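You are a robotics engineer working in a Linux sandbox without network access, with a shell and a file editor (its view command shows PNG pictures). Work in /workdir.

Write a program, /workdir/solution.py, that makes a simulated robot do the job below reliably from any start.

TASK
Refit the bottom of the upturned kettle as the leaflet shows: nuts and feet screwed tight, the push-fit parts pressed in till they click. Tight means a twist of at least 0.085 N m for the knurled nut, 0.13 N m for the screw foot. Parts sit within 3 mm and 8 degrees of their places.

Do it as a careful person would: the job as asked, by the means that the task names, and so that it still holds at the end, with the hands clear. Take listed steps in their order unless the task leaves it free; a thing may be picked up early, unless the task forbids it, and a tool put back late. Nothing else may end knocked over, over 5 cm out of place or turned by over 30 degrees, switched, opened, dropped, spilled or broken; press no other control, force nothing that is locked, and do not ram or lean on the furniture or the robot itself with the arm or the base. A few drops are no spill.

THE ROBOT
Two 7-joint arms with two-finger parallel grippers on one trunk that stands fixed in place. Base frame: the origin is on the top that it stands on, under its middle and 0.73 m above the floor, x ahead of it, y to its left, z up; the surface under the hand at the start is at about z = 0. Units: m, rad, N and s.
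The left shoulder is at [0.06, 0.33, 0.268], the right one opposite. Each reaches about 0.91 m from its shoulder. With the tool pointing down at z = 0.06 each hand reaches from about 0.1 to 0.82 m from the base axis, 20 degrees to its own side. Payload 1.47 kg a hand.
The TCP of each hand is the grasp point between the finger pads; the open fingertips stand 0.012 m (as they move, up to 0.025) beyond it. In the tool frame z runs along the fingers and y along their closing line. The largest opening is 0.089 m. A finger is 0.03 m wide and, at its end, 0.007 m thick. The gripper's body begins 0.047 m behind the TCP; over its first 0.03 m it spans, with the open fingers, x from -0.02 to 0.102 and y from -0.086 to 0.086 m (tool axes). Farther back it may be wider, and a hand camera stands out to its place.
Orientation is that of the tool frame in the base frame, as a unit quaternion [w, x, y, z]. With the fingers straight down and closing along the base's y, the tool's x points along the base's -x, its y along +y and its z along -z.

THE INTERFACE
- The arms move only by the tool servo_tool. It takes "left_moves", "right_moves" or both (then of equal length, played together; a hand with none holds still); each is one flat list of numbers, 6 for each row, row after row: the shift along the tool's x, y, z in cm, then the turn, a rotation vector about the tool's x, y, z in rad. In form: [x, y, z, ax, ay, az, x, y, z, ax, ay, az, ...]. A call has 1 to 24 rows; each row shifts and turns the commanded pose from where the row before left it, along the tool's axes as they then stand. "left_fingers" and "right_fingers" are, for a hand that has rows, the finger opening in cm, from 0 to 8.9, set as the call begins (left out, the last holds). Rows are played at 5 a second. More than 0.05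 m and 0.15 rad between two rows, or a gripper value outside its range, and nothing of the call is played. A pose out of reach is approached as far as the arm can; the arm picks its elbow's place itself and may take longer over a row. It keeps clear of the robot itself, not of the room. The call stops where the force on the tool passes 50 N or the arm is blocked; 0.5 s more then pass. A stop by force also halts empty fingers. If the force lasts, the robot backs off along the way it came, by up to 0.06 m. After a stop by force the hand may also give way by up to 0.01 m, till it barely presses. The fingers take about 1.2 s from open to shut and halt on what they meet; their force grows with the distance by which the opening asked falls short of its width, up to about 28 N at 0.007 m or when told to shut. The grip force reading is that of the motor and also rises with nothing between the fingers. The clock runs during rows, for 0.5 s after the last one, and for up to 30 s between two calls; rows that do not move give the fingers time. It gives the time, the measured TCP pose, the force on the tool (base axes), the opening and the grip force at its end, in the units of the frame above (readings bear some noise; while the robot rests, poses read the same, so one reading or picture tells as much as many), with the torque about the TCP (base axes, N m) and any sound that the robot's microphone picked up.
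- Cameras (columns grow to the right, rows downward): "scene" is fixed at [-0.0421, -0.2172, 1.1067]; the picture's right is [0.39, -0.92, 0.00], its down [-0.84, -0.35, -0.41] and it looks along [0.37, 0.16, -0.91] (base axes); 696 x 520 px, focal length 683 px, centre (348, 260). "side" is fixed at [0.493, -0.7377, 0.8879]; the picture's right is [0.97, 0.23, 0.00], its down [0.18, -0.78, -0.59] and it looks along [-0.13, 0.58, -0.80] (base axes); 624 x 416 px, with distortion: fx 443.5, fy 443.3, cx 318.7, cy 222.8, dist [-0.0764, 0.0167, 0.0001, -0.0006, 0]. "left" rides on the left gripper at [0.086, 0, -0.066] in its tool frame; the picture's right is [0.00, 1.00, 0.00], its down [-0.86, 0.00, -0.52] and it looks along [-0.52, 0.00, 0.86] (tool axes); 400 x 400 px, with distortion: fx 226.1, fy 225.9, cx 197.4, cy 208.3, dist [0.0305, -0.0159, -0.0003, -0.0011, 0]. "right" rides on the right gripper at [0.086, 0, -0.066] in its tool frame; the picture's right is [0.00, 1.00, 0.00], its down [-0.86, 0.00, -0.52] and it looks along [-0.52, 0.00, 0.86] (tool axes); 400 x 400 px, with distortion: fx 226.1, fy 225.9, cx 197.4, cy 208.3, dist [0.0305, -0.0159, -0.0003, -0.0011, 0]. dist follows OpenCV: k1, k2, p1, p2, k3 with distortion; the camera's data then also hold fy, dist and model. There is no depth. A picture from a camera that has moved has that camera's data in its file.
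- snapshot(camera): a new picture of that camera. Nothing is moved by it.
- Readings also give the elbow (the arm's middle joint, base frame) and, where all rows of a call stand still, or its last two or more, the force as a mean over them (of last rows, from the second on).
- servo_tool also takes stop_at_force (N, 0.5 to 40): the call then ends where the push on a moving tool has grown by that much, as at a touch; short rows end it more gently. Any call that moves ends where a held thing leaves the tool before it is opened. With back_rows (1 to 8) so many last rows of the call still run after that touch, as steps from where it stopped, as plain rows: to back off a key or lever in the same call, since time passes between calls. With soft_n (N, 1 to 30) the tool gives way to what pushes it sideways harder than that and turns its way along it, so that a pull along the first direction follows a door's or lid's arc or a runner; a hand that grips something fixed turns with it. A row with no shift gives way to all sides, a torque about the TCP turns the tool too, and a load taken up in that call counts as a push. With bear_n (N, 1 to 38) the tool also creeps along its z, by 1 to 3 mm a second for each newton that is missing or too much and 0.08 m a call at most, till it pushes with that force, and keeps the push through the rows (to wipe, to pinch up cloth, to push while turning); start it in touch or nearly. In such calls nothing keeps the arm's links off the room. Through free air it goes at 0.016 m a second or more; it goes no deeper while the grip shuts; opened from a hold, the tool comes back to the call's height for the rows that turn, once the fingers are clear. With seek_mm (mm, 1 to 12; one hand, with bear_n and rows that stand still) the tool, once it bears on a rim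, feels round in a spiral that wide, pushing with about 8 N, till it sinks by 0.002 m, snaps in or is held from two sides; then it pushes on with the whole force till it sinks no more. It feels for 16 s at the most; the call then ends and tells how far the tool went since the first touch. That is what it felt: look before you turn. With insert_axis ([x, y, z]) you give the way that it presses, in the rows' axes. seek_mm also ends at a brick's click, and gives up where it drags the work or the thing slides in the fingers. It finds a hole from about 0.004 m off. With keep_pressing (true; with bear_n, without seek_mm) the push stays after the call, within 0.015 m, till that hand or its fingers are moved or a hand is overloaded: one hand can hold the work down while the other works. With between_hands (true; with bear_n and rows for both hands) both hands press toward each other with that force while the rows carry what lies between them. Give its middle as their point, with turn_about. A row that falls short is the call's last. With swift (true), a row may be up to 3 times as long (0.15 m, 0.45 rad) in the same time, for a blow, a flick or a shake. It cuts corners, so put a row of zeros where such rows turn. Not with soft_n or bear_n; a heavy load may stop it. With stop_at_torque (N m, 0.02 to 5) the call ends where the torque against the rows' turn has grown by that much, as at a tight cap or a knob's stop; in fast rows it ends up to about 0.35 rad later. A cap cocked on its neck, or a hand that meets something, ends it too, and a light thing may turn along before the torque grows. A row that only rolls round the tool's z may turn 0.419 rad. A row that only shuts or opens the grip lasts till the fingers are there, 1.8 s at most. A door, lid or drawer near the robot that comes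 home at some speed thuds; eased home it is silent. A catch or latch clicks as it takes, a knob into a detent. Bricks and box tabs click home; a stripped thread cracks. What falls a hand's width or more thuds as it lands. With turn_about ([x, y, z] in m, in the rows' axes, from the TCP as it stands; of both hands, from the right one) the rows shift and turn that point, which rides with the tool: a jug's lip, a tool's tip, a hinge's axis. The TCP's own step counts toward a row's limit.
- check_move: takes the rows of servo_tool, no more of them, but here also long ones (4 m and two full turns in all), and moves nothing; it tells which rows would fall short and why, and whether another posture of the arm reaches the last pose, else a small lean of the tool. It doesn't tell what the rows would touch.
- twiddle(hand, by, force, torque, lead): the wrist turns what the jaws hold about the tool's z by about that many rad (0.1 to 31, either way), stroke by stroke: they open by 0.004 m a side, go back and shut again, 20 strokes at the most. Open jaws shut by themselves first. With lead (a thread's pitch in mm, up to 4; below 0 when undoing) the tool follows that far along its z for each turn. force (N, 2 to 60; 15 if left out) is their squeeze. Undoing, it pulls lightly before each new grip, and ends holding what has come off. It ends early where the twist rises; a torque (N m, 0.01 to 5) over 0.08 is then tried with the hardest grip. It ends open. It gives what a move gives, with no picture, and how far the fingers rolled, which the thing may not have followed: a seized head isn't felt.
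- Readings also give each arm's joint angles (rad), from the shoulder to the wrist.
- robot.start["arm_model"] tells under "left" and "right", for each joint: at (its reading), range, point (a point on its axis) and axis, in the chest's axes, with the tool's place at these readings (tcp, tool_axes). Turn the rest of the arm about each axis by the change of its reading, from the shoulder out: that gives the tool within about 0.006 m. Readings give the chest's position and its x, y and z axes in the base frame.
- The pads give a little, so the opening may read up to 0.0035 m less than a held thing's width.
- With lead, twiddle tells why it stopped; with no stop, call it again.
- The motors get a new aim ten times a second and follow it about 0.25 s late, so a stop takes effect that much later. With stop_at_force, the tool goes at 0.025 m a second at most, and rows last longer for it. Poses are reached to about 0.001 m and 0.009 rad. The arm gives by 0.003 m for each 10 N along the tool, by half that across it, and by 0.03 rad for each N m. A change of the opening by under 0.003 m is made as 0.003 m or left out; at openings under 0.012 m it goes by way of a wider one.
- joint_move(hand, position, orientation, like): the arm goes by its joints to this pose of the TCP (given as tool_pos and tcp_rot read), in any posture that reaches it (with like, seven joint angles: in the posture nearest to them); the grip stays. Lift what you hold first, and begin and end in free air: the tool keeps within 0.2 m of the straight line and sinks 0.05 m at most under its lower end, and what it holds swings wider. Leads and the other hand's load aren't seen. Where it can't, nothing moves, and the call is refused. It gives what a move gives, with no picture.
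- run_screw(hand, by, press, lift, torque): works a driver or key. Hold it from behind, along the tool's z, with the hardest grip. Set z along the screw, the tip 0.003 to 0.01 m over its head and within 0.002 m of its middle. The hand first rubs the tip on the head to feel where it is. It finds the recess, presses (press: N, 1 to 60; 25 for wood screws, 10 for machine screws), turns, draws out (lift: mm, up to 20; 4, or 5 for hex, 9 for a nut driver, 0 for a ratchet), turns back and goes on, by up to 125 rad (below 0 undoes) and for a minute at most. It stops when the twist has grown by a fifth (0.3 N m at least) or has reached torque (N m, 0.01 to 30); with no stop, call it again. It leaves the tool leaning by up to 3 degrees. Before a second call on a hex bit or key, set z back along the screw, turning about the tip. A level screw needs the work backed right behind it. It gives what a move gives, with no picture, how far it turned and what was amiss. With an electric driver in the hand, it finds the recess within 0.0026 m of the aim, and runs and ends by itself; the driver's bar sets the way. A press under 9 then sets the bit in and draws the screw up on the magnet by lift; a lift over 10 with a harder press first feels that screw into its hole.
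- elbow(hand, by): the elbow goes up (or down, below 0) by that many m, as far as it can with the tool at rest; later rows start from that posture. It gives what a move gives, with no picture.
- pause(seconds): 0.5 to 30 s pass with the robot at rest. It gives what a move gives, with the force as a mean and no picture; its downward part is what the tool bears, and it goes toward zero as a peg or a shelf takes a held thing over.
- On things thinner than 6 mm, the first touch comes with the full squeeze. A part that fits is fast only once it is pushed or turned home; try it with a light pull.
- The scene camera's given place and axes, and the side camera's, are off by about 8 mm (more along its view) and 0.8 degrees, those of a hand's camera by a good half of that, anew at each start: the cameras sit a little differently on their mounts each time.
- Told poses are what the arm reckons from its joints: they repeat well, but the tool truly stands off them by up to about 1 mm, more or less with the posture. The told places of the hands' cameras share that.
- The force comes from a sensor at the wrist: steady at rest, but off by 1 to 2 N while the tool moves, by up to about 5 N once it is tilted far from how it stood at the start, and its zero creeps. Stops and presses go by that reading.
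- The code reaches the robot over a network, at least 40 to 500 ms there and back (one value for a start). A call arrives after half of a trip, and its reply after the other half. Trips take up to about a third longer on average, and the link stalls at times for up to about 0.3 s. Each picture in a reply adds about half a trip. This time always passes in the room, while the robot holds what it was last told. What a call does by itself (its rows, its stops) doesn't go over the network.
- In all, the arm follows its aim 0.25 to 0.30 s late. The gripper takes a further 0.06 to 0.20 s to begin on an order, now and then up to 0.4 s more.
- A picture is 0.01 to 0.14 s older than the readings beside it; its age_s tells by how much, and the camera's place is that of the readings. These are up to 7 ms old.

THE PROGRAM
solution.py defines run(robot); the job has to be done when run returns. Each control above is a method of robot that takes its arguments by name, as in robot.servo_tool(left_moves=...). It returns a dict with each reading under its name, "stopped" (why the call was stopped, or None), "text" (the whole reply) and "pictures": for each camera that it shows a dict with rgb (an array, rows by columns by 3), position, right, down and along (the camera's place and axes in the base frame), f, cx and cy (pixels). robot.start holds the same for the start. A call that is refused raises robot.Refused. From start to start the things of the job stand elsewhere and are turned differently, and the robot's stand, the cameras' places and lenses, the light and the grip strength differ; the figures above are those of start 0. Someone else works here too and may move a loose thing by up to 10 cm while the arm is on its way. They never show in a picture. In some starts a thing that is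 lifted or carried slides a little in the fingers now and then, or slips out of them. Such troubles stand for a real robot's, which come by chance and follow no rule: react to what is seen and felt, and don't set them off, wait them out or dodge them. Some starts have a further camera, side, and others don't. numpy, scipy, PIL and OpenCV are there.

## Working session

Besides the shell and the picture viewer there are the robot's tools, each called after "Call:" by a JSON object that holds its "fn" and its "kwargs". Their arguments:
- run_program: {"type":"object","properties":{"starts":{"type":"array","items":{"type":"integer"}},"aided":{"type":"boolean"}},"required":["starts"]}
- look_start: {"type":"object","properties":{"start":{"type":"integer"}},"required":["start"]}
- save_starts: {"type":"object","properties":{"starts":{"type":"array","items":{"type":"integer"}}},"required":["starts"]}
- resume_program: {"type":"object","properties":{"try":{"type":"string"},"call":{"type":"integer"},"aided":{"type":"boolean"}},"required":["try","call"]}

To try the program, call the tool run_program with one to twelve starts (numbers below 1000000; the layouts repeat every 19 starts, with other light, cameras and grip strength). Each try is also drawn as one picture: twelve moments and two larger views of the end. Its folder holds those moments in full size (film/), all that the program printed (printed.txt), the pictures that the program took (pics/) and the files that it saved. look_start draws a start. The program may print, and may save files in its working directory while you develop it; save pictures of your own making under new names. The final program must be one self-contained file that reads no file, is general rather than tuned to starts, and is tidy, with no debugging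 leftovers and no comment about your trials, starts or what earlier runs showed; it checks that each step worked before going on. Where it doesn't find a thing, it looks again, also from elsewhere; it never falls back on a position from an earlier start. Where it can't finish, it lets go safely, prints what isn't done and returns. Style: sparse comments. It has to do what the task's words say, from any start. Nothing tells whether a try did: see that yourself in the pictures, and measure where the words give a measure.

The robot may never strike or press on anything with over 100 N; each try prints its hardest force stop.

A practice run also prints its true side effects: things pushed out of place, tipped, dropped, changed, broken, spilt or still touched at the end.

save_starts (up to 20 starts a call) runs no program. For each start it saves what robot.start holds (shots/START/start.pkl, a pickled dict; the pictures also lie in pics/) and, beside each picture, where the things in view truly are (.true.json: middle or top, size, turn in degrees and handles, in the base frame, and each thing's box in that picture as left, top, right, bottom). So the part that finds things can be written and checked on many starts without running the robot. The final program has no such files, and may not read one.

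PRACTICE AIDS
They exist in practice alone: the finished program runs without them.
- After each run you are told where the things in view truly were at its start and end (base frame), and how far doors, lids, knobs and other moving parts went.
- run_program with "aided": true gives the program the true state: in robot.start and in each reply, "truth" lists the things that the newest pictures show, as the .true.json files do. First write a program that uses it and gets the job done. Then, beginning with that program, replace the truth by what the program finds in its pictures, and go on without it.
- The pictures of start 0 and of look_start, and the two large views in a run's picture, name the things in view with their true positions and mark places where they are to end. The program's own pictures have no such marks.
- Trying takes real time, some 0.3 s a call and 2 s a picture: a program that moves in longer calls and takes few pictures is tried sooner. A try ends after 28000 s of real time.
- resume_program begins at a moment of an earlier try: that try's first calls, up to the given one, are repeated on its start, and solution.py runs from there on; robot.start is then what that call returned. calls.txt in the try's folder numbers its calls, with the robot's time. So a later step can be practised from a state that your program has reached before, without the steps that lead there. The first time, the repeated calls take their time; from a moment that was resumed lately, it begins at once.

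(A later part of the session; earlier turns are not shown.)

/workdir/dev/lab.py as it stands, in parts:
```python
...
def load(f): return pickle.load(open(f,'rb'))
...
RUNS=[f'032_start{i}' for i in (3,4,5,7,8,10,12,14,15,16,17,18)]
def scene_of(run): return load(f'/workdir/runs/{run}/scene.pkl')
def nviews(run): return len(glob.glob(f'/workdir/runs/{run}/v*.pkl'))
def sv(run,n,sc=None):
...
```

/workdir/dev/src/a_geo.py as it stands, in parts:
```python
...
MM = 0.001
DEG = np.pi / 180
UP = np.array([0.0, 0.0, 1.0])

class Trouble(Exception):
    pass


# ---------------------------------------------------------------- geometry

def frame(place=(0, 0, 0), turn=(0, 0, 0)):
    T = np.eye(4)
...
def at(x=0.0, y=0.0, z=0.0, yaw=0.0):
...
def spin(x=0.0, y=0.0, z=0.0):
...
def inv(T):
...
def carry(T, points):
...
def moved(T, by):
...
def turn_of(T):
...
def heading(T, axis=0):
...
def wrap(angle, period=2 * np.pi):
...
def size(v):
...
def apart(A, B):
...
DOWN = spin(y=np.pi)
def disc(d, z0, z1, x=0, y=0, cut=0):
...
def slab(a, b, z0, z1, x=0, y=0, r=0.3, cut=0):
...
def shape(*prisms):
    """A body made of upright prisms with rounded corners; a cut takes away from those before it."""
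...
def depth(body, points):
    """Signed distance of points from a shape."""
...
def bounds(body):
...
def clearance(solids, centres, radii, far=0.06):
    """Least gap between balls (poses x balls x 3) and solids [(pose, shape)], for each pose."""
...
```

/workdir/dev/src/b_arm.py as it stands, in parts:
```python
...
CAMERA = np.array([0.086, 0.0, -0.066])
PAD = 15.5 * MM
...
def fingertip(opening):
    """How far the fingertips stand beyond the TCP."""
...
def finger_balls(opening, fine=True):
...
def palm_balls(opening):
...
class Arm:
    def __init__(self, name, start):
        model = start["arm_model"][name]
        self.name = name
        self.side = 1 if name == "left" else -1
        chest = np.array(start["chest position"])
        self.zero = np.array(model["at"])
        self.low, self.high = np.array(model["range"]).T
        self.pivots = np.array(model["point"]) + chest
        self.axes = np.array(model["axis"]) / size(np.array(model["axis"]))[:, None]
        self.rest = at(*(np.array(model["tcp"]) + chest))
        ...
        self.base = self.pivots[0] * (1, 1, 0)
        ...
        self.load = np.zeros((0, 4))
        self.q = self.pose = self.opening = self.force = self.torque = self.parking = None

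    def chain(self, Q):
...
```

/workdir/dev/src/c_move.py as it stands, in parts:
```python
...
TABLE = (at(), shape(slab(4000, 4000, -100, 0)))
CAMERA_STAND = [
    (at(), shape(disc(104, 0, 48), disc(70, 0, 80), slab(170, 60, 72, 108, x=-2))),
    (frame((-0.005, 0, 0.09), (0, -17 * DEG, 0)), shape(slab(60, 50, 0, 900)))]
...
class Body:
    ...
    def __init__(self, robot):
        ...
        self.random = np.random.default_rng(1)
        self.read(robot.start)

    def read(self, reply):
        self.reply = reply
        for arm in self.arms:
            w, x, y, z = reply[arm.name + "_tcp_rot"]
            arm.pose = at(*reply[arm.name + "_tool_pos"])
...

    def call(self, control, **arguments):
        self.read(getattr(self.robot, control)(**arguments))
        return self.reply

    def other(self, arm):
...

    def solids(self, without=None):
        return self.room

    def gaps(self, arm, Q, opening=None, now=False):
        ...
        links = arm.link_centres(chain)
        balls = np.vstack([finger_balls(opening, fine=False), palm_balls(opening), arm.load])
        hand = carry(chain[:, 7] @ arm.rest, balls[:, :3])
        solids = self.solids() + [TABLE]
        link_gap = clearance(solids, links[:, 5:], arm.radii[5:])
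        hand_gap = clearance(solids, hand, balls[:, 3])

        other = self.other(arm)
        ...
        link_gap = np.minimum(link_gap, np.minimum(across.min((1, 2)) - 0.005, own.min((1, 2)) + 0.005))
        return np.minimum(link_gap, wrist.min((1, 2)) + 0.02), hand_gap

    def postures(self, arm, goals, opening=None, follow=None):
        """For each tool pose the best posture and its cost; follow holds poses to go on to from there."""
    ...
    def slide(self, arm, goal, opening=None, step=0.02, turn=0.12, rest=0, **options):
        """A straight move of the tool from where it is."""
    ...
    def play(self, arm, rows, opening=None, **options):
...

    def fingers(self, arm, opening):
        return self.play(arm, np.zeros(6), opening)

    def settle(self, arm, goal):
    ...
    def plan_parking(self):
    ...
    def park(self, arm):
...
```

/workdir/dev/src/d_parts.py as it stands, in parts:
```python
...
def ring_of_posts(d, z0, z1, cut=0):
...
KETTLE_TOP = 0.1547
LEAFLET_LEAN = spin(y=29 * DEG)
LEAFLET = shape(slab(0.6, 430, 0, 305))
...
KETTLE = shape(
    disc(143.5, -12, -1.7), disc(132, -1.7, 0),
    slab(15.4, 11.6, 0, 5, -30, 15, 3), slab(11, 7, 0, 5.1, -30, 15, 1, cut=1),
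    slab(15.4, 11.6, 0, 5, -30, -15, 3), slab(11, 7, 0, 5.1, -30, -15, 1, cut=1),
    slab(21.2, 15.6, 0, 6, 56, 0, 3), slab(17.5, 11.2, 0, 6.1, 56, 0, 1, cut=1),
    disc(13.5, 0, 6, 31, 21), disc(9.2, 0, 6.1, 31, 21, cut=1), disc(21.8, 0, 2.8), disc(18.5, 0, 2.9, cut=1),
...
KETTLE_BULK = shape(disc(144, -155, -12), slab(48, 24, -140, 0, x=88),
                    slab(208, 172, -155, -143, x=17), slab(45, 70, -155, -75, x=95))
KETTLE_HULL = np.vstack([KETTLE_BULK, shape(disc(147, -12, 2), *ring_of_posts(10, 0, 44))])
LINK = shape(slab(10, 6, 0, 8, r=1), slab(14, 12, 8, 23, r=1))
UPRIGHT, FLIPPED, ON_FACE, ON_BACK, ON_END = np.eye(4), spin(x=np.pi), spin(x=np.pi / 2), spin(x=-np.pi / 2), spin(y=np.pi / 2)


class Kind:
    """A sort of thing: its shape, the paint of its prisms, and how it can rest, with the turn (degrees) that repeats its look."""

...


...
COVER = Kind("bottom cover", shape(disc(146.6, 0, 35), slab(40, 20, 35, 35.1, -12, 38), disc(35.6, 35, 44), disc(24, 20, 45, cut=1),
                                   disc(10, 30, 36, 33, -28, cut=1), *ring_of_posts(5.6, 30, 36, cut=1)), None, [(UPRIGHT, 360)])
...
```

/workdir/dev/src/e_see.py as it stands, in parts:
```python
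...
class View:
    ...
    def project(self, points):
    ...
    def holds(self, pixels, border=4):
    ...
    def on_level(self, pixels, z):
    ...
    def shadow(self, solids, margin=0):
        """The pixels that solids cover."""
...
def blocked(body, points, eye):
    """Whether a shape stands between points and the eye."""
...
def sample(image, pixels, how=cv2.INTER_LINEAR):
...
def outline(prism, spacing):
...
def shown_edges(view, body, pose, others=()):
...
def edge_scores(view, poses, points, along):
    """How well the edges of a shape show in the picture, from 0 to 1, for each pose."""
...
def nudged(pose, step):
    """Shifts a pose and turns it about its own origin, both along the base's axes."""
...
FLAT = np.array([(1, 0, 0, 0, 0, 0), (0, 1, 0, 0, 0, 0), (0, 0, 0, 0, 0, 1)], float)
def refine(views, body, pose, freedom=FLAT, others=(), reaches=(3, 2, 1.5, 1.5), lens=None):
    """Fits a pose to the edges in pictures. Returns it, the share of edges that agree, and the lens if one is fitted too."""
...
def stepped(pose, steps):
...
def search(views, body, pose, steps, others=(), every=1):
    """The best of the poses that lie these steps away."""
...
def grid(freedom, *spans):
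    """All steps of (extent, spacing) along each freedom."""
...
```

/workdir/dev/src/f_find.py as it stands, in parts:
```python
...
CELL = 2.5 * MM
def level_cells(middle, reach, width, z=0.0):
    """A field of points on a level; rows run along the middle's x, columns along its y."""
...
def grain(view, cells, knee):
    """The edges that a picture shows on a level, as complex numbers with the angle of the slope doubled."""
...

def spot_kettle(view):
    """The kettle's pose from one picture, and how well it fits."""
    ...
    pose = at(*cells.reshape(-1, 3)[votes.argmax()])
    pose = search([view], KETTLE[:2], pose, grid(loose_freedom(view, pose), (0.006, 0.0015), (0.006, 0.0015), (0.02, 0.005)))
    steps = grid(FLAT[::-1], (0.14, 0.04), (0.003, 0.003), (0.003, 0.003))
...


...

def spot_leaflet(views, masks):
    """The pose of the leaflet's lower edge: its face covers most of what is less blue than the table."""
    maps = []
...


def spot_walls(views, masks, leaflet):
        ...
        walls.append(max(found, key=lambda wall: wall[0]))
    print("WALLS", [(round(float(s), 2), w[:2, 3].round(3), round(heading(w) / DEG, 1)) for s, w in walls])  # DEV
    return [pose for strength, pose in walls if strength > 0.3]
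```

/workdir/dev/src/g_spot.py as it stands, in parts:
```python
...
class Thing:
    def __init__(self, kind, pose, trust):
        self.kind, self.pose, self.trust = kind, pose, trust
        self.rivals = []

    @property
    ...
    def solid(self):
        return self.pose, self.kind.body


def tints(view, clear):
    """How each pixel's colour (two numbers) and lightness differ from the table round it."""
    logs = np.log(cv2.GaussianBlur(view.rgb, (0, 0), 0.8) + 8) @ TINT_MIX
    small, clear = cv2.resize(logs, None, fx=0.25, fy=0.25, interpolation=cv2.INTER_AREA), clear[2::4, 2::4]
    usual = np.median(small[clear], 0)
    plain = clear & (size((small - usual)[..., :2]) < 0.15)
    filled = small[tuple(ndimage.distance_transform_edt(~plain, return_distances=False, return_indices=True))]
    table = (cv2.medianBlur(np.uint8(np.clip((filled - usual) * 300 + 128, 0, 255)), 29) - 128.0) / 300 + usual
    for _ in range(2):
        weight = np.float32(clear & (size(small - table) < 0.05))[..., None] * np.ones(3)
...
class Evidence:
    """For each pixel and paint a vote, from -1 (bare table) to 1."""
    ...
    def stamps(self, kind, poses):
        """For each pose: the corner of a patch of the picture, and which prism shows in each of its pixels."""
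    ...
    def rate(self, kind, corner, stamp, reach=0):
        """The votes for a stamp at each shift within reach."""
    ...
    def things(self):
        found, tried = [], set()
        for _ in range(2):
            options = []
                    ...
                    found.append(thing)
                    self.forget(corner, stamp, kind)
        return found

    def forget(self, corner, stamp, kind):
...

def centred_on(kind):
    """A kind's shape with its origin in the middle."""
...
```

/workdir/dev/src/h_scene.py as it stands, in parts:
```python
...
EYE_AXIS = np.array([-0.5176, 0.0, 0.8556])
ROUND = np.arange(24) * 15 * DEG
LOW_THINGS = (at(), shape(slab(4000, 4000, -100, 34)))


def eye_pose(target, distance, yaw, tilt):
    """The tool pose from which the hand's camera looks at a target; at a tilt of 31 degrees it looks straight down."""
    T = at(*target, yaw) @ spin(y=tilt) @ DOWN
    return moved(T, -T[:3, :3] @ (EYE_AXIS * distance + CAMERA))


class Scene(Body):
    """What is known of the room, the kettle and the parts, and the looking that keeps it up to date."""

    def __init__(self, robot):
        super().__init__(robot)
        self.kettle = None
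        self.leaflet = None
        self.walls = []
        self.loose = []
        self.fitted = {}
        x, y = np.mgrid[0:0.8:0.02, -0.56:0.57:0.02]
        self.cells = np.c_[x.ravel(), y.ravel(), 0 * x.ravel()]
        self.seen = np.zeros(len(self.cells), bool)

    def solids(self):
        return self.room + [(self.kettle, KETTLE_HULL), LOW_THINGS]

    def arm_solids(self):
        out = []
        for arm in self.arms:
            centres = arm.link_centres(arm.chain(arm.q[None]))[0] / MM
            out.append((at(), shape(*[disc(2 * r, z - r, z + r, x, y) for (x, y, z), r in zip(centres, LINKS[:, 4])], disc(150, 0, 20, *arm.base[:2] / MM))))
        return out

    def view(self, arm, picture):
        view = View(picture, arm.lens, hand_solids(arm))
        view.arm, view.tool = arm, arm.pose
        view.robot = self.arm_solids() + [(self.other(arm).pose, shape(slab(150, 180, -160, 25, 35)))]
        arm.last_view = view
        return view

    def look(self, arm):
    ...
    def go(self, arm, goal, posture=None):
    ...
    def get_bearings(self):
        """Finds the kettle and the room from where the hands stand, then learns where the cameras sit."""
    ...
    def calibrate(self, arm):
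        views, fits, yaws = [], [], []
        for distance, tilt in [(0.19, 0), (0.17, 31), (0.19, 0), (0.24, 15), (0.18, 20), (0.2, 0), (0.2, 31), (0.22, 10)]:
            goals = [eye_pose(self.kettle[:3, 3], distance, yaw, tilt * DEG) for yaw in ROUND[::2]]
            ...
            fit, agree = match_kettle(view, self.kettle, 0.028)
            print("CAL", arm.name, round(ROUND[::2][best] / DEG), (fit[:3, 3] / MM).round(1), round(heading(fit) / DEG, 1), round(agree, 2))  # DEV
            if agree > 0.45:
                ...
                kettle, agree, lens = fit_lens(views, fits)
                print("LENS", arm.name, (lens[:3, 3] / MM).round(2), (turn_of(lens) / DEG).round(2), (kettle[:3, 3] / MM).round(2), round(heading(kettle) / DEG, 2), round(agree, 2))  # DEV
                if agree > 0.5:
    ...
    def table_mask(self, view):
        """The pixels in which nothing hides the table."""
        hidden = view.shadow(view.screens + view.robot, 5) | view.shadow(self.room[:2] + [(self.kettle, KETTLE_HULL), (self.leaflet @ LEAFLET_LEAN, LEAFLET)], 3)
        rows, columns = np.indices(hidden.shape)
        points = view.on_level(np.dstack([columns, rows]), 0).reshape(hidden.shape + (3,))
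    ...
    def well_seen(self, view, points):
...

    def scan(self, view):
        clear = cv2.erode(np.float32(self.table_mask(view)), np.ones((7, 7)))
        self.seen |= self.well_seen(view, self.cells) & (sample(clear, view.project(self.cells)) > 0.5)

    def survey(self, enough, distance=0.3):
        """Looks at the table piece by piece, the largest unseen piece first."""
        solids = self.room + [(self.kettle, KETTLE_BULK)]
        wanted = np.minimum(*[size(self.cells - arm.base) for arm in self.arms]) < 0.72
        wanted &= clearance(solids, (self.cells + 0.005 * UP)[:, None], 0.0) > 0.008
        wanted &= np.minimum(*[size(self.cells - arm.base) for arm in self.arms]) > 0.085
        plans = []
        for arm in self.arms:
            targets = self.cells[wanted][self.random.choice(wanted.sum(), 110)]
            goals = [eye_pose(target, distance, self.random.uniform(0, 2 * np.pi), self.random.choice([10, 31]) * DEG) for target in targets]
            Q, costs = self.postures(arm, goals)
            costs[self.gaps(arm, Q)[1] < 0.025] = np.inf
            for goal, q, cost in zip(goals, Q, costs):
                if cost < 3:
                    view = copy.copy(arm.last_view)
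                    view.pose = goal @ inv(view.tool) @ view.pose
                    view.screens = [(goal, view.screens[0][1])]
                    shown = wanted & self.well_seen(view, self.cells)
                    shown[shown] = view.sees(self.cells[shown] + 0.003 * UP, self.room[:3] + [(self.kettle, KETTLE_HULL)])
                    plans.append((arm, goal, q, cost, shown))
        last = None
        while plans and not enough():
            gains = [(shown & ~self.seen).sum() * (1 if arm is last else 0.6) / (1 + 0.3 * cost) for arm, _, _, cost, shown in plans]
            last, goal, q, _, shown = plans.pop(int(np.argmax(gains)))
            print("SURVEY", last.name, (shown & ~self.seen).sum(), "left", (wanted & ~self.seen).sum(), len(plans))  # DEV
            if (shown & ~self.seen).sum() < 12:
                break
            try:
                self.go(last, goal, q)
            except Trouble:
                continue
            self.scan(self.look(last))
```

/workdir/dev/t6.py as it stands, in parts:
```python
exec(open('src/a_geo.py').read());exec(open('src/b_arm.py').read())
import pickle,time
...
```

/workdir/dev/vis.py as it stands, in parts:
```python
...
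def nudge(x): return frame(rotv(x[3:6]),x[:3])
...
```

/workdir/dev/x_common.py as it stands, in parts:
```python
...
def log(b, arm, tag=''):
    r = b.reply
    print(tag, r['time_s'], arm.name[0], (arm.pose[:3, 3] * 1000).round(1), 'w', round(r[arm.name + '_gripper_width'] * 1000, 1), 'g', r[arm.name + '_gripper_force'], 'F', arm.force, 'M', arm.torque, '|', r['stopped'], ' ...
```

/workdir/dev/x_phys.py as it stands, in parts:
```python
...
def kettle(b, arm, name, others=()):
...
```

```bash
cd /workdir/dev; python3 - <<'E'
s=open('src/f_find.py').read()
old=s[s.index('def spot_kettle'):s.index('    pose = search([view], KETTLE[:2]')]
new='''def spot_circle(view, cells, radius, mask=1):
    """The middle of the most distinct circle on a level, and how distinct it is."""
    field = grain(view, cells, 6.0) * mask
    x, y = np.mgrid[-32:33, -32:33] * CELL
    ring = np.exp(2j * np.arctan2(y, x)) * (np.abs(np.hypot(x, y) - radius) < 0.005)
    votes = cv2.filter2D(field.real.copy(), -1, ring.real.copy()) + cv2.filter2D(field.imag.copy(), -1, ring.imag.copy())
    return cells.reshape(-1, 3)[votes.argmax()], votes.max() / np.abs(ring).sum()


def spot_kettle(view):
    """The kettle's pose from one picture, and how well it fits."""
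    pose = at(*spot_circle(view, level_cells(at(0.45), 0.5, 0.5, KETTLE_TOP), 0.07)[0])
'''
s=s.replace(old,new)
s=s.replace('''def spot_leaflet''','''def spot_cover(view, clear):
    """The cover's pose on the table, and how well it fits."""
    cells = level_cells(at(*view.on_level(view.centre, 0)[0]), 0.34, 0.34, 0.035)
    middle, distinct = spot_circle(view, cells, 0.0733, sample(np.float32(clear), view.project(cells)))
    pose = at(*middle[:2])
    if distinct < 0.22:
        return pose, 0.0
    pose = refine([view], COVER.body[:1], pose, FLAT[:2])[0]
    points, along = shown_edges(view, COVER.body[[1, 4, 5, 6, 7]] * (1, 1, 1, 1, 1, 0, 0, 0) + (0, 0, 0, 0, 0, 0.035, 0.0351, 0), pose)
    poses = stepped(pose, grid(FLAT[::-1], (np.pi, 0.02), (0.001, 0.001), (0.001, 0.001)))
    pose = poses[edge_scores(view, poses, points, along).argmax()]
    return refine([view], COVER.body, pose)[:2]


def spot_leaflet''')
open('src/f_find.py','w').write(s)
E
cat > /tmp/d3.py <<'E'
import sys;sys.path.insert(0,'/workdir/dev')
from lab import *
R=[];t0=time.time();N=0
for run in RUNS[int(sys.argv[1])::int(sys.argv[2])]:
    sc=scene_of(run);L=[]
    for n in range(3,nviews(run)+1):
        v=sv(run,n,sc);clear=v.body.table_mask(v);N+=1
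        t=([t for t in v.truth if t['name']=='bottom cover'] or [t for t in sc['things'] if t['name']=='bottom cover'])[0]
        C=at(*t['centre'][:2],0,t['yaw']*DEG);pts=carry(C,[(.07*np.cos(a),.07*np.sin(a),.035) for a in ROUND]);u=v.project(pts);vis=(v.holds(u)*sample(np.float32(clear),u)).mean()
        P,a=spot_cover(v,clear)
        if a>0 or vis>.6: L.append(f'{n}:v{vis:.1f},a{a:.2f},d{apart(P,C)*1000:.0f},y{wrap(heading(P)-heading(C))/DEG:.0f}')
    print(run[9:],' '.join(L))
print((time.time()-t0)/N)
E
python3 /tmp/d3.py 0 2 > /tmp/o1 & python3 /tmp/d3.py 1 2; wait; cat /tmp/o1
```

```text
4 4:v0.1,a0.22,d26,y18 5:v0.5,a0.25,d36,y-87 7:v0.4,a0.24,d34,y-79 8:v0.4,a0.22,d25,y-0 10:v0.2,a0.26,d29,y-104 12:v0.3,a0.26,d26,y-2 14:v1.0,a0.83,d2,y-1 16:v0.0,a0.08,d750,y47 19:v0.6,a0.27,d19,y-15 34:v0.8,a0.83,d1,y-1
7 3:v0.3,a0.21,d11,y-129 4:v0.3,a0.22,d14,y11 5:v0.5,a0.81,d2,y1 6:v0.5,a0.27,d6,y8 7:v0.4,a0.75,d1,y0 8:v0.6,a0.81,d2,y0 9:v0.5,a0.27,d17,y2 10:v0.6,a0.78,d2,y0 13:v0.8,a0.69,d2,y1 15:v0.4,a0.26,d17,y-136 16:v0.9,a0.81,d1,y0 19:v0.0,a0.23,d499,y-140 29:v0.4,a0.67,d1,y89 32:v0.8,a0.67,d0,y0
10 7:v0.3,a0.19,d47,y73 11:v1.0,a0.75,d1,y-1 12:v0.3,a0.13,d13,y-73 17:v0.0,a0.30,d32,y109 19:v0.5,a0.18,d14,y9 24:v0.4,a0.24,d9,y-7 25:v0.4,a0.12,d22,y90 39:v0.8,a0.62,d1,y-1
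14 7:v0.4,a0.22,d43,y155 9:v0.2,a0.34,d41,y-137 12:v0.5,a0.20,d18,y-170 15:v1.0,a0.77,d1,y-0 20:v0.4,a0.19,d11,y-8 36:v0.8,a0.70,d1,y-0
16 5:v0.6,a0.84,d4,y-0 6:v0.5,a0.23,d17,y-179 7:v0.8,a0.69,d1,y-1 8:v0.3,a0.19,d22,y3 9:v0.2,a0.19,d23,y-2 10:v0.6,a0.22,d22,y2 12:v1.0,a0.73,d1,y-0 14:v1.0,a0.72,d1,y-0 18:v1.0,a0.78,d1,y-0 22:v0.3,a0.21,d15,y14 40:v0.8,a0.56,d1,y-0
18 4:v0.3,a0.25,d23,y-1 5:v0.4,a0.18,d24,y-6 6:v0.2,a0.21,d13,y-0 7:v0.6,a0.89,d2,y-0 8:v0.4,a0.21,d22,y-4 9:v0.2,a0.33,d24,y-5 10:v0.4,a0.29,d22,y8 12:v0.8,a0.20,d12,y15 14:v0.6,a0.19,d17,y-13 16:v0.1,a0.22,d20,y57 19:v0.0,a0.10,d491,y127 20:v0.7,a0.86,d1,y-0 21:v0.8,a0.80,d1,y-0 27:v0.0,a0.09,d521,y-147 36:v0.8,a0.66,d1,y-0 37:v0.2,a0.18,d18,y23
0.15067347970981043
3 5:v0.3,a0.79,d2,y1 6:v0.5,a0.19,d16,y18 7:v0.7,a0.81,d5,y-1 8:v0.3,a0.27,d27,y-69 9:v0.3,a0.26,d24,y-95 10:v0.5,a0.14,d20,y-66 12:v0.9,a0.78,d2,y0 14:v0.8,a0.86,d4,y-1 15:v0.3,a0.29,d16,y15 31:v0.0,a0.06,d284,y84 32:v0.3,a0.23,d17,y17 33:v0.4,a0.12,d15,y-104 35:v0.8,a0.71,d1,y-1
5 5:v0.6,a0.21,d41,y-177 6:v0.2,a0.12,d22,y-170 7:v0.4,a0.25,d38,y-177 8:v0.1,a0.25,d29,y-154 10:v0.5,a0.19,d27,y-173 11:v1.0,a0.80,d1,y-1 15:v0.0,a0.18,d625,y16 16:v1.0,a0.70,d1,y-1 38:v0.8,a0.71,d1,y-1
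8 4:v0.0,a0.33,d28,y40 5:v0.7,a0.91,d1,y-0 6:v0.4,a0.22,d22,y-11 7:v0.7,a0.77,d0,y1 8:v0.2,a0.21,d28,y-3 10:v0.4,a0.34,d25,y1 12:v1.0,a0.82,d0,y-0 15:v1.0,a0.80,d0,y0 16:v0.0,a0.09,d656,y117 17:v1.0,a0.82,d1,y0 18:v0.9,a0.81,d1,y0 19:v0.0,a0.40,d976,y-13 20:v0.7,a0.88,d1,y0 21:v0.0,a0.33,d874,y-46 23:v0.0,a0.07,d675,y65 25:v0.0,a0.19,d647,y-52 33:v0.8,a0.74,d0,y0
12 3:v0.7,a0.80,d1,y0 4:v0.9,a0.79,d1,y0 5:v0.4,a0.68,d2,y0 6:v0.8,a0.83,d1,y0 7:v0.7,a0.68,d3,y-0 8:v0.8,a0.71,d4,y-0 9:v0.4,a0.29,d2,y124 10:v0.7,a0.66,d4,y-0 13:v0.4,a0.18,d25,y143 16:v0.4,a0.22,d16,y-167 27:v0.6,a0.92,d0,y-0 30:v0.6,a0.65,d2,y-1
15 3:v0.3,a0.23,d26,y-69 6:v1.0,a0.83,d5,y-1 7:v0.9,a0.80,d2,y1 8:v0.3,a0.24,d24,y-58 9:v0.2,a0.43,d29,y-60 10:v0.5,a0.20,d21,y-27 12:v1.0,a0.83,d3,y-0 14:v1.0,a0.88,d1,y1 15:v0.3,a0.19,d17,y-7 27:v0.0,a0.09,d505,y-111 38:v0.8,a0.77,d1,y0
17 3:v0.2,a0.34,d27,y94 4:v0.3,a0.16,d21,y116 6:v1.0,a0.90,d3,y-1 7:v0.5,a0.83,d4,y0 8:v0.6,a0.17,d21,y-15 10:v0.6,a0.84,d3,y-1 12:v1.0,a0.81,d0,y-0 17:v0.8,a0.80,d1,y-0 18:v0.9,a0.78,d1,y-0 33:v0.8,a0.84,d0,y-0
0.16358455496640942
```

```bash
cd /workdir/dev; python3 - <<'E'
s=open('src/f_find.py').read()
s=s.replace('''    pose = refine([view], COVER.body[:1], pose, FLAT[:2])[0]
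''','''    sight = heading(at(yaw=np.arctan2(*(middle - view.pose[:3, 3])[1::-1])))
    ways = np.c_[at(yaw=sight)[:2, :2].T, np.zeros((2, 4))]
    pose = search([view], COVER.body[:1], pose, grid(ways, (0.048, 0.002), (0.008, 0.002)))
    pose = refine([view], COVER.body[:1], pose, FLAT[:2])[0]
''').replace("heading(at(yaw=np.arctan2(*(middle - view.pose[:3, 3])[1::-1])))","np.arctan2(*(middle - view.pose[:3, 3])[1::-1])")
open('src/f_find.py','w').write(s)
E
sed -i 's/if a>0 or vis>.6/if (a>.45 and (apart(P,C)>.006 or abs(wrap(heading(P)-heading(C)))>.05)) or (vis>.45 and a<.55)/' /tmp/d3.py; python3 /tmp/d3.py 0 2 > /tmp/o1 & python3 /tmp/d3.py 1 2; wait; cat /tmp/o1
```

```text
4 4:v0.1,a1.00,d1,y173 10:v0.2,a0.65,d2,y173
7 15:v0.4,a0.83,d1,y-120 29:v0.4,a0.67,d1,y89
10 12:v0.3,a0.46,d2,y119
14 9:v0.2,a0.93,d3,y29 12:v0.5,a0.48,d1,y-120 20:v0.4,a0.53,d0,y-120
16 
18 9:v0.2,a0.62,d2,y176
0.14337845797677642
3 6:v0.5,a0.58,d2,y-119 10:v0.5,a0.55,d5,y-120
5 6:v0.2,a0.82,d1,y120 8:v0.1,a0.77,d4,y29 10:v0.5,a0.55,d5,y-121
8 4:v0.0,a1.00,d1,y-146
12 9:v0.4,a0.57,d4,y120 16:v0.4,a0.67,d5,y120
15 9:v0.2,a0.94,d3,y120
17 3:v0.2,a0.84,d1,y119 4:v0.3,a0.61,d3,y103
0.15467348857898616
```

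```bash
cd /workdir/dev; df -h /workdir | tail -1; du -sh ../runs; python3 - <<'E'
import re
s=open('src/d_parts.py').read()
s=re.sub(r'HEATER = .*\n','',s)
s=s.replace("KETTLE_HULL = np.vstack([KETTLE_BULK, shape(disc(147, -12, 2), *ring_of_posts(10, 0, 44))])",
"KETTLE_HULL = np.vstack([KETTLE_BULK, shape(disc(147, -12, 45), slab(36, 24, 0, 30, x=84))])")
s=s[:s.index('class Kind')]+'''ROUND = np.arange(24) * 15 * DEG


class Kind:
    """A sort of part.

    rests: the ways it can lie, each with the turn (degrees) that repeats its look; trim: prisms of another paint;
    pinches: prisms to hold it by, each with the axes that the fingers may close along (r: any radius).
    """

    def __init__(self, name, paint, prisms, rests, pinches, trim=None):
        self.name, self.paint, self.body = name, paint, shape(*prisms)
        self.paints = [(trim or {}).get(i, paint) for i in range(len(prisms))]
        self.pinches = [(shape(prism), axes) for prism, axes in pinches]
        low, high = bounds(self.body)
        self.middle, self.extent = (low + high) / 2, high - low
        self.rests = [(self.resting(turn), period * DEG) for turn, period in rests]
        self.period = self.rests[0][1]

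    def resting(self, turn):
        return at(z=np.abs(turn[2, :3]) @ self.extent / 2) @ turn @ at(*-self.middle)


def tube(name, paint, outer, inner, height):
    return Kind(name, paint, [disc(outer, 0, height), disc(inner, -1, height + 1, cut=1)],
                [(UPRIGHT, 0), (ON_FACE, 180)], [(disc(outer, 0, height), "r")])


def link(paint):
    return Kind(paint + " link", paint, [slab(10, 6, 0, 8, r=1), slab(14, 12, 8, 23, r=1)],
                [(UPRIGHT, 180), (ON_FACE, 360), (ON_END, 360), (FLIPPED, 180)], [(slab(14, 12, 8, 23), "xy")], {0: "brass"})


ANY_WAY = [(UPRIGHT, 0), (ON_FACE, 360), (FLIPPED, 0)]
SPACER = tube("ceramic spacer", "white", 12, 4.6, 14)
PIPE = tube("steam pipe", "green", 12, 7, 26)
NUT = tube("knurled nut", "brass", 14, 4.7, 10.6)
SEAL = tube("coupler seal", "rubber", 31, 22, 10.7)
BLUE_LINK, RED_LINK = link("blue"), link("red")
CUT_OUT = Kind("thermal cut-out", "brown", [disc(17, 0, 3), disc(17.6, 3, 13)], ANY_WAY, [(disc(17.6, 3, 13), "r")], {0: "brass"})
PILOT = Kind("pilot light", "amber", [disc(8, 0, 8), disc(12, 8, 22.5)], ANY_WAY[:2], [(disc(12, 8, 22), "r")], {0: "brass"})
CONTROL = Kind("kettle control", "dark", [slab(28, 86, 0, 3.7, r=7.3), disc(21.8, 3.7, 29), disc(16.4, 29, 29.1),
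                                          disc(4.6, -1, 4, 0, 35, cut=1), disc(4.6, -1, 4, 0, -35, cut=1)],
               [(UPRIGHT, 180), (ON_END, 360), (FLIPPED, 180)], [(disc(21.8, 8, 29), "r")], {2: "brass"})
SWITCH_ARM = Kind("switch arm", "white", [slab(51, 10, 10, 19, -10.5), slab(21, 10, 0, 19, 25.5), slab(16, 9, 0, 10, -8), slab(6, 6, 19, 25, 26)],
                  [(UPRIGHT, 360), (ON_FACE, 360), (ON_BACK, 360), (FLIPPED, 360)], [(slab(16, 10, 0, 19, -8), "yz"), (slab(72, 10, 10, 19), "x")])
COVER = Kind("bottom cover", None, [disc(146.6, 0, 35), slab(40, 20, 35, 35.1, -12, 38), disc(35.6, 35, 44), disc(24, 20, 45, cut=1),
                                    disc(10, 30, 36, 33, -28, cut=1), *ring_of_posts(5.6, 30, 36, cut=1)],
             [(UPRIGHT, 360)], [(disc(35.6, 35, 44), "r")])
FOOT = Kind("screw foot", "beige", [disc(18.6, 0, 12), disc(16.8, 12, 14.6), disc(5.4, -1, 9, cut=1)], ANY_WAY, [(disc(18.6, 0, 12), "r")])
PADDLE = Kind("switch paddle", "red", [disc(20, 0, 8), slab(19.6, 19.6, 8, 11.7, r=1.5), slab(7, 7, -1, 7, cut=1)],
              [(UPRIGHT, 90), (ON_FACE, 360), (FLIPPED, 90)], [(slab(20, 20, 0, 11.7), "xy")])
VENT = Kind("vent cap", "white", [disc(9, 0, 5), disc(16, 5, 13.5)], ANY_WAY, [(disc(16, 5, 13.5), "r")])
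HOLDER = Kind("holder", "wood", [slab(160, 40, 0, 9.5, r=1), *[slab(17, 14, 9.5, 16, x, 0, 3) for x in (-55, 0, 55)]], [(UPRIGHT, 180)], [])
KINDS = [SPACER, CUT_OUT, BLUE_LINK, RED_LINK, PIPE, PILOT, CONTROL, NUT, SEAL, SWITCH_ARM, FOOT, PADDLE, VENT, HOLDER]


class Step:
    """Where a part goes on the kettle, and how (all in mm).

    tip: where the fingertips hold it, over its underside; meets: how far over its seat it meets what guides it;
    sinks: how far over its seat it stops by itself; finish: what has to be done from there.
    """

    def __init__(self, kind, seat, tip, meets, sinks, finish, pitch=0, twist=0):
        self.kind, self.seat, self.finish = kind, at(*np.multiply(seat, MM)), finish
        self.tip, self.meets, self.sinks, self.pitch, self.twist = tip * MM, meets * MM, sinks * MM, pitch * MM, twist


STEPS = [
    *[Step(SPACER, (0, y, 0), 7.5, 23.5, 0, "lay") for y in (35, -35)],
    Step(CUT_OUT, (0, 0, 0), 5, 2.8, 0, "lay"),
    Step(BLUE_LINK, (-30, 15, 0), 11, 5, 1.3, "click"),
    Step(RED_LINK, (-30, -15, 0), 11, 5, 1.3, "click"),
    Step(PIPE, (31, -21, 0), 15, 12.7, 0, "work_on"),
    Step(PILOT, (31, 21, 0), 12, 6, 1.3, "click"),
    Step(CONTROL, (0, 0, 14), 16, 9.5, 0, "lay"),
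    *[Step(NUT, (0, y, 17.7), 3, 6, 4, "screw", pitch=0.7, twist=0.14) for y in (35, -35)],
    Step(SEAL, (0, 0, 17.7), 4, 25.3, 25.3, "slip_over"),
    Step(SWITCH_ARM, (64, 0, 0), 9, 6, 1.3, "click"),
    Step(COVER, (0, 0, 0), 37, 14, 0, "lay"),
    *[Step(FOOT, (x, y, 35), 3, 8.2, 4.6, "screw", pitch=0.8, twist=0.21) for x, y in ((-61, 0), (30.5, 52.8), (30.5, -52.8))],
    Step(PADDLE, (90, 0, 18.3), 3, 6.7, 1.3, "click"),
    Step(VENT, (33, -28, 31.1), 7, 3.9, 1.3, "click")]
'''
s=s.replace("LINK = shape(slab(10, 6, 0, 8, r=1), slab(14, 12, 8, 23, r=1))\n","").replace("spin(y=np.pi / 2)\n\n\nROUND","spin(y=np.pi / 2)\nROUND")
open('src/d_parts.py','w').write(s)

s=open('src/b_arm.py').read()
s=s.replace("self.q = self.pose = self.opening = self.force = self.torque = self.parking = None",
'''self.q = self.pose = self.opening = self.force = self.torque = self.parking = self.held = None

    def hold(self, thing):
        """Notes what is between the fingers, with its pose in the tool's frame."""
        self.held, rims = thing, [np.zeros((0, 3))]
        for prism in thing.kind.body[thing.kind.body[:, 7] == 0] if thing else []:
            rim = outline(prism, 0.02)[0][::1 if prism[2] > 0.02 else 3]
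            rims += [carry(thing.pose, np.c_[rim, np.full(len(rim), z)]) for z in prism[5:7]]
        self.load = np.insert(np.vstack(rims), 3, 3 * MM, axis=1)''')
open('src/b_arm.py','w').write(s)

s=open('src/c_move.py').read()
s=s.replace('''    def solids(self, without=None):
        return self.room
''','''    def solids(self):
        return self.room

    def hand_gap(self, arm, poses, opening):
        balls = np.vstack([finger_balls(opening, fine=False), palm_balls(opening), arm.load])
        return clearance(self.solids() + [TABLE], carry(poses, balls[:, :3]), balls[:, 3])
''')
s=s.replace('''        balls = np.vstack([finger_balls(opening, fine=False), palm_balls(opening), arm.load])
        hand = carry(chain[:, 7] @ arm.rest, balls[:, :3])
        solids = self.solids() + [TABLE]
        link_gap = clearance(solids, links[:, 5:], arm.radii[5:])
        hand_gap = clearance(solids, hand, balls[:, 3])
''','''        balls = np.vstack([finger_balls(opening, fine=False), palm_balls(opening), arm.load[::4]])
        tools = chain[:, 7] @ arm.rest
        hand = carry(tools, balls[:, :3])
        link_gap = clearance(self.solids() + [TABLE], links[:, 5:], arm.radii[5:])
''').replace("wrist.min((1, 2)) + 0.02), hand_gap","wrist.min((1, 2)) + 0.02), self.hand_gap(arm, tools, opening)")
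s=s.replace('''        self.reply = reply
''','''        self.reply = reply
        self.clicks += "snap" in str(reply.get("heard"))
''').replace('''        self.read(robot.start)''','''        self.clicks = 0
        self.read(robot.start)''')
s=s.replace('''        self.read(getattr(self.robot, control)(**arguments))
''','''        self.read(getattr(self.robot, control)(**arguments))
        called(self, control, arguments)  # DEV
''')
s=s.replace('''    def fingers(self, arm, opening):''','''    def nudge(self, arm, by):
        return self.play(arm, np.r_[100 * by @ arm.pose[:3, :3], 0, 0, 0])

    def fingers(self, arm, opening):''')
open('src/c_move.py','w').write(s)

s=open('src/g_spot.py').read()
s=s.replace('''        self.rivals = []
''','''        self.rivals, self.evidence = [], []
        self.propped = self.doubtful = False
''')
s=s.replace('''        return self.pose, self.kind.body
''','''        return self.pose, self.kind.body

    @property
    def upright(self):
        return self.pose[2, 2] > 0.97

    def filling(self):
        """Points that fill the thing."""
        low, high = bounds(self.kind.body)
        points = np.stack(np.meshgrid(*np.linspace(low, high, 11).T), -1).reshape(-1, 3)
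        return carry(self.pose, points[depth(self.kind.body, points) < 0.2 * MM])
''')
s=s[:s.index('def centred_on')]+'''def centred(kind):
    """A kind's shape with its origin in the middle."""
    return kind.body - np.r_[kind.middle[:2], 0, 0, 0, kind.middle[2], kind.middle[2], 0]


def edge_score(views, body, pose, others=()):
    return np.mean([edge_scores(view, pose[None], *shown_edges(view, body, pose, others))[0] for view in views])


def sharpen(views, kind, pose, span=0.003):
    """Fits a part that rests on a level to the edges in pictures."""
    body, pose = centred(kind), pose @ at(*kind.middle)
    turns = bool(kind.period > 0 or abs(pose[2, 2]) < 0.9)
    swing = min(0.008 / size(kind.extent[:2]), 0.3)
    pose = search(views, body, pose, grid(FLAT, (span, 0.00075), (span, 0.00075), (swing * turns, swing / 3)), every=1 + (kind is COVER) * 3)
    return refine(views, body, pose, FLAT[:2 + turns], reaches=(2, 1.5, 1.5, 1.2))[0] @ at(*-kind.middle)


def sharpen_propped(views, kind, pose):
    """The same for a part that may lean or lie on something."""
    body, pose = centred(kind), pose @ at(*kind.middle)
    sight = views[-1].pose[:3, 3] - pose[:3, 3]
    axis = np.cross(UP, pose[:3, 2 if abs(pose[2, 2]) < 0.7 else 0])
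    free = np.vstack([np.r_[sight / sight[2], 0, 0, 0], np.r_[0, 0, 0, axis], FLAT])
    fits = []
    for step in grid(free, (0.006, 0.003), (0.5, 0.25)) + free[0] * 0.006:
        T = search(views, body, nudged(pose, step), grid(FLAT, (0.002, 0.001), (0.002, 0.001), (0.2, 0.1)), every=2)
        fits.append((edge_score(views, body, T), T))
    pose = max(fits, key=lambda fit: fit[0])[1]
    return refine(views, body, pose, np.vstack([FLAT, np.r_[UP, 0, 0, 0], free[1]]), reaches=(2, 1.5, 1.5, 1.2))[0] @ at(*-kind.middle)


def decide(thing):
    """Settles by edges and colours in close pictures which of its rivals a thing is."""
    views = [evidence.view for evidence in thing.evidence]
    rated = []
    for rival in thing.rivals:
        pose = (sharpen_propped if thing.propped and len(views) > 1 else sharpen)(views, rival.kind, rival.pose)
        votes = sum(evidence.rate(rival.kind, *next(evidence.stamps(rival.kind, pose[None])))[0, 0] for evidence in thing.evidence)
        rated.append((edge_score(views, rival.kind.body, pose), votes, rival.kind, pose))
    most = max(1, *[votes for _, votes, _, _ in rated])
    rated = sorted([(sharp + 0.6 * votes / most, kind, pose) for sharp, votes, kind, pose in rated], key=lambda option: -option[0])
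    note("decide", len(views), thing.propped, [(round(float(s), 2), k.name, T[2, :3].round(1).tolist()) for s, k, T in rated[:4]])  # DEV
    _, thing.kind, thing.pose = rated[0]
    close = len(rated) > 1 and rated[1][0] > rated[0][0] - 0.05
    thing.doubtful = len(views) < 2 and (close or thing.propped)
    if len(views) > 1 and not thing.propped:
        thing.pose = sharpen(views[-1:], thing.kind, thing.pose, 0.0015)
'''
s=s.replace('''        found, tried = [], set()
''','''        found, tried, whole = [], set(), copy.deepcopy(self.votes)
''').replace('''                    self.forget(corner, stamp, kind)
        return found''','''                    self.forget(corner, stamp, kind)
        self.votes = whole
        return found''')
open('src/g_spot.py','w').write(s)

s=open('src/h_scene.py').read()
s=s.replace("ROUND = np.arange(24) * 15 * DEG\n","")
s=s.replace("self.fitted = {}","self.fitted = []")
s=s.replace('''        self.seen = np.zeros(len(self.cells), bool)

    def solids(self):
        return self.room + [(self.kettle, KETTLE_HULL), LOW_THINGS]
''','''        self.seen = np.zeros(len(self.cells), bool)
        self.bare = np.zeros(len(self.cells), bool)

    def solids(self):
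        return self.room + [(self.kettle, KETTLE_HULL), LOW_THINGS] + [thing.solid for thing in self.known(COVER)]

    def known(self, kind):
        return sorted([thing for thing in self.loose if thing.kind is kind], key=lambda thing: -thing.trust)

    def assembly(self):
        """The kettle's top with the parts fitted so far, as one shape."""
        kinds = [step.kind for step in self.fitted]
        covered = COVER in kinds
        shown = self.fitted[kinds.index(SWITCH_ARM):] if covered else self.fitted
        bodies = [step.kind.body + np.r_[step.seat[:2, 3], 0, 0, 0, step.seat[2, 3], step.seat[2, 3], 0] for step in shown[::-1]]
        return np.vstack(bodies + [KETTLE[[0, -3, -2, -1]] if covered else KETTLE])
''')
s=s.replace('''        arm.last_view = view
''','''        view.held = [(arm.pose @ arm.held.pose, arm.held.kind.body)] if arm.held else []
        arm.last_view = view
''')
s=s.replace("[(0.19, 0), (0.17, 31), (0.19, 0), (0.24, 15), (0.18, 20), (0.2, 0), (0.2, 31), (0.22, 10)]","[(0.19, 0), (0.19, 31), (0.19, 0), (0.24, 15), (0.2, 20), (0.2, 0), (0.21, 31), (0.22, 10)]")
s=s.replace('print("CAL"','note("CAL"').replace('print("LENS"','note("LENS"').replace('print("SURVEY"','note("SURVEY"')
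s=s.replace('''        hidden = view.shadow(view.screens + view.robot, 5) | view.shadow(self.room[:2] + [(self.kettle, KETTLE_HULL), (self.leaflet @ LEAFLET_LEAN, LEAFLET)], 3)
''','''        standing = [(self.kettle, KETTLE_HULL), (self.leaflet @ LEAFLET_LEAN, LEAFLET), (self.leaflet, shape(slab(160, 430, 0, 2, 78)))]
        hidden = view.shadow(view.screens + view.robot + view.held, 5) | view.shadow(CAMERA_STAND + standing, 3)
''')
i=s.index('    def scan');j=s.index('    def survey')
s=s[:i]+'''    def scan(self, view):
        """Brings the list of loose things up to date with a picture; returns the things that it shows."""
        clear = self.table_mask(view)
        if clear.mean() < 0.04:
            return []
        found = self.scan_cover(view, clear)
        clear &= ~view.shadow([thing.solid for thing in self.known(COVER)], 4)
        if clear.mean() < 0.02:
            return found
        evidence = Evidence(view, clear)
        bare = np.float32(evidence.filled < -0.5)
        pixels, shown = view.project(self.cells), self.well_seen(view, self.cells)
        shown &= sample(cv2.erode(np.float32(clear), np.ones((7, 7))), pixels) > 0.5
        self.seen |= shown
        self.bare[shown] = sample(cv2.blur(bare, (11, 11)), pixels[shown]) > 0.85

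        def gone(thing):
            spots = view.project(thing.filling())
            return thing.kind is not COVER and size(thing.middle - view.pose[:3, 3]) < 0.45 and np.mean(sample(bare, spots) * view.holds(spots)) > 0.7

        earlier = [thing for thing in self.loose if not gone(thing)]
        for thing in evidence.things():
            distance = size(thing.middle - view.pose[:3, 3])
            thing.trust *= min(1, 0.2 / distance)
            thing.evidence = [evidence] if distance < 0.2 else []
            reach = 0.006 + 0.3 * max(thing.kind.extent[:2])
            same = [old for old in earlier if size((old.middle - thing.middle)[:2]) < reach and ALIKE.get(old.kind, old.kind) is ALIKE.get(thing.kind, thing.kind)]
            if thing.evidence and thing.trust > 0.4 or all(thing.trust > old.trust for old in same):
                earlier = [old for old in earlier if old not in same]
                found.append(thing)
        self.loose = earlier + [thing for thing in found if thing not in earlier]
        note("scan", [(t.kind.name, (t.middle / MM).round().tolist(), round(float(t.trust), 2)) for t in found])  # DEV
        return found

    def scan_cover(self, view, clear):
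        if any(step.kind is COVER for step in self.fitted) or any(arm.held and arm.held.kind is COVER for arm in self.arms):
            return []

        def share_shown(pose):
            rim = view.project(carry(pose, np.c_[0.07 * np.cos(ROUND), 0.07 * np.sin(ROUND), 0.035 + 0 * ROUND]))
            return np.mean(sample(np.float32(clear), rim) * view.holds(rim))

        pose, agree = spot_cover(view, clear)
        cover = Thing(COVER, pose, agree * share_shown(pose) * (agree > 0.5))
        for old in self.known(COVER):
            if cover.trust > 0.35 or cover.trust > old.trust or (share_shown(old.pose) > 0.55 and apart(old.pose, pose) > 0.02):
                self.loose.remove(old)
        if cover.trust < 0.15 or self.known(COVER):
            return []
        self.loose.append(cover)
        return [cover]

'''+s[j:]
s=s.replace('''    def survey(self, enough, distance=0.3):
        """Looks at the table piece by piece, the largest unseen piece first."""''','''    def survey(self, enough, near=None, distance=0.3):
        """Looks at the table piece by piece, the largest unseen piece first, or those near a given place."""''')
s=s.replace('''        plans = []
        for arm in self.arms:
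            targets = self.cells[wanted][self.random.choice(wanted.sum(), 110)]''','''        worth = wanted * (1 if near is None else 1 + 12.0 * (size((self.cells - near)[:, :2]) < 0.12))
        plans = []
        for arm in self.arms:
            targets = self.cells[self.random.choice(len(worth), 110, p=worth / worth.sum())]''')
s=s.replace("gains = [(shown & ~self.seen).sum() *","gains = [worth[shown & ~self.seen].sum() *")
s=s.replace('''            if (shown & ~self.seen).sum() < 12:
                break''','''            if worth[shown & ~self.seen].sum() < 4:
                break''')
s=s.replace('''            self.scan(self.look(last))
''','''            self.scan(self.look(last))
            worth = worth * np.where(shown, 0.4, 1)

    def find(self, kind, near=None):
        for distance in 0.3, 0.3, 0.2:
            if not self.known(kind):
                self.seen[:] = False
                self.survey(lambda: self.known(kind), near, distance)
        if not self.known(kind):
            raise Lost("no %s is to be seen" % kind.name)
        return self.known(kind)[0]

    def examine(self, arm, thing):
        """Takes a close look at a thing; returns it as it is now, or None where it is no longer there."""
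        view = self.look(arm)
        found = [new for new in self.scan(view) if ALIKE.get(new.kind, new.kind) is ALIKE.get(thing.kind, thing.kind)]
        new = min(found, key=lambda new: size(new.middle - thing.middle), default=None)
        if new is None or size(new.middle - thing.middle) > 0.012 + 0.3 * max(thing.kind.extent):
            self.loose = [old for old in self.loose if old is not thing]
            return None
        self.loose = [old for old in self.loose if old is not thing or old is new]
        if new.kind is COVER:
            new.pose = sharpen([view], COVER, new.pose, 0.0015)
        elif new.evidence:
            others = [old.solid for old in self.loose if old is not new and old.kind is not COVER]
            new.propped = clearance(others, new.filling()[None], 0.0)[0] < 1.5 * MM
            if size(new.middle - thing.middle) < 0.014:
                new.evidence = [old for old in thing.evidence if old.view.arm is arm and apart(old.view.pose, view.pose) > 0.04][-2:] + new.evidence
            decide(new)
        return new if new.kind is thing.kind else None

    def track_kettle(self, view, span=0.004):
        """Measures the kettle anew, since it is loose in its cradle."""
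        body = self.assembly()
        pose = search([view], body, self.kettle, grid(FLAT, (span, 0.001), (span, 0.001), (8 * span, 0.016)), view.held, every=2)
        pose, agree, _ = refine([view], body, pose, others=view.held)
        note("kettle", (pose[:2, 3] / MM).round(2), round(heading(pose) / DEG, 2), round(agree, 2))  # DEV
        if agree > 0.33:
            self.kettle = pose
        elif span < 0.01:
            self.track_kettle(view, 0.012)
        else:
            raise Trouble("the kettle is not where it was")
''')
s=s.replace("LOW_THINGS = ","ALIKE = {VENT: SPACER, FOOT: SPACER, PADDLE: RED_LINK}\nLOW_THINGS = ")
open('src/h_scene.py','w').write(s)
s=open('src/a_geo.py').read()
s=s.replace('''class Trouble(Exception):
    pass
''','''class Trouble(Exception):
    """Something went wrong that another try may mend."""


class Lost(Trouble):
    """Another try would not help."""
''')
open('src/a_geo.py','w').write(s)
s=open('src/f_find.py').read()
s=s.replace('print("WALLS"','note("WALLS"')
open('src/f_find.py','w').write(s)
E
cat > src/i_grasp.py <<'E'


# ---------------------------------------------------------------- planning grasps

PAD_GAP = 1.7 * MM


class Plan:
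    """A way to a tool pose: by the joints to the hover pose, then straight in."""

    def __init__(self, cost, arm, goal, hover, posture, opening, tag):
        self.cost, self.arm, self.goal, self.hover, self.posture, self.opening, self.tag = cost, arm, goal, hover, posture, opening, tag
        self.way = (hover - goal)[:3, 3] / apart(hover, goal)


class Grasp:
    """A tool pose in a part's frame; lay is the turn to set the part down in, None where it goes to the kettle."""

    def __init__(self, pose, width, cost=0.0, lay=None):
        self.pose, self.width, self.cost, self.lay = pose, width, cost, lay
        self.onward = None


def closings(kind, up):
    """The level lines that a part can be pinched along: prism, frame (y along the line, z up) and width."""
    for prism, axes in kind.pinches:
        low, high = bounds(prism)
        if axes != "r":
            lines = [np.eye(3)["xyz".index(axis)] for axis in axes]
        elif abs(up[2]) > 0.7:
            lines = np.c_[np.cos(ROUND), np.sin(ROUND), 0 * ROUND][:12]
        else:
            lines = [np.cross(UP, up) / size(up[:2])]
        for line in lines:
            if abs(line @ up) < 0.45:
                ahead = np.cross(line, up) / size(np.cross(line, up))
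                T = at(*(low + high) / 2)
                T[:3, :3] = np.c_[ahead, line, np.cross(ahead, line)]
                yield prism, T, 2 * prism[0, 2] if axes == "r" else np.abs(line) @ (high - low)


def fitting_grasps(step):
    """Grasps from straight above on the upright part."""
    for _, T, width in closings(step.kind, UP):
        if width < 0.05:
            for half in 0, np.pi:
                yield Grasp(at(*T[:2, 3], step.tip + fingertip(width), heading(T) + half) @ DOWN, width)


def moving_grasps(thing, righting):
    """Grasps to set a part down elsewhere: as it lies or, with the hand leaning one way and then the other, a quarter turn nearer upright."""
    kind, up = thing.kind, thing.pose[2, :3]
    filling = carry(inv(thing.pose), thing.filling())
    face = np.mgrid[-16:16.1, 0:1, -16:16.1].reshape(3, -1).T * MM
    aside, deep = np.mgrid[-20:20.1, -5:14:0.5].reshape(2, -1) * MM
    for prism, T, width in closings(kind, up):
        touch = face[depth(prism, carry(T, face + (0, width / 2 - 0.25 * MM, 0))) < 0]
        points = carry(inv(T), filling)
        turns = [0] if not righting else [turn for turn in (np.pi / 2, -np.pi / 2) if (spin(y=turn) @ inv(T))[2, 2] > up[2] + 0.5]
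        for turn in turns:
            leans = -np.sign(turn) * np.array([30, 36, 45, 54, 60]) if turn else np.array([0, 20, -20, 35, -35, 50, -50, 60, -60])
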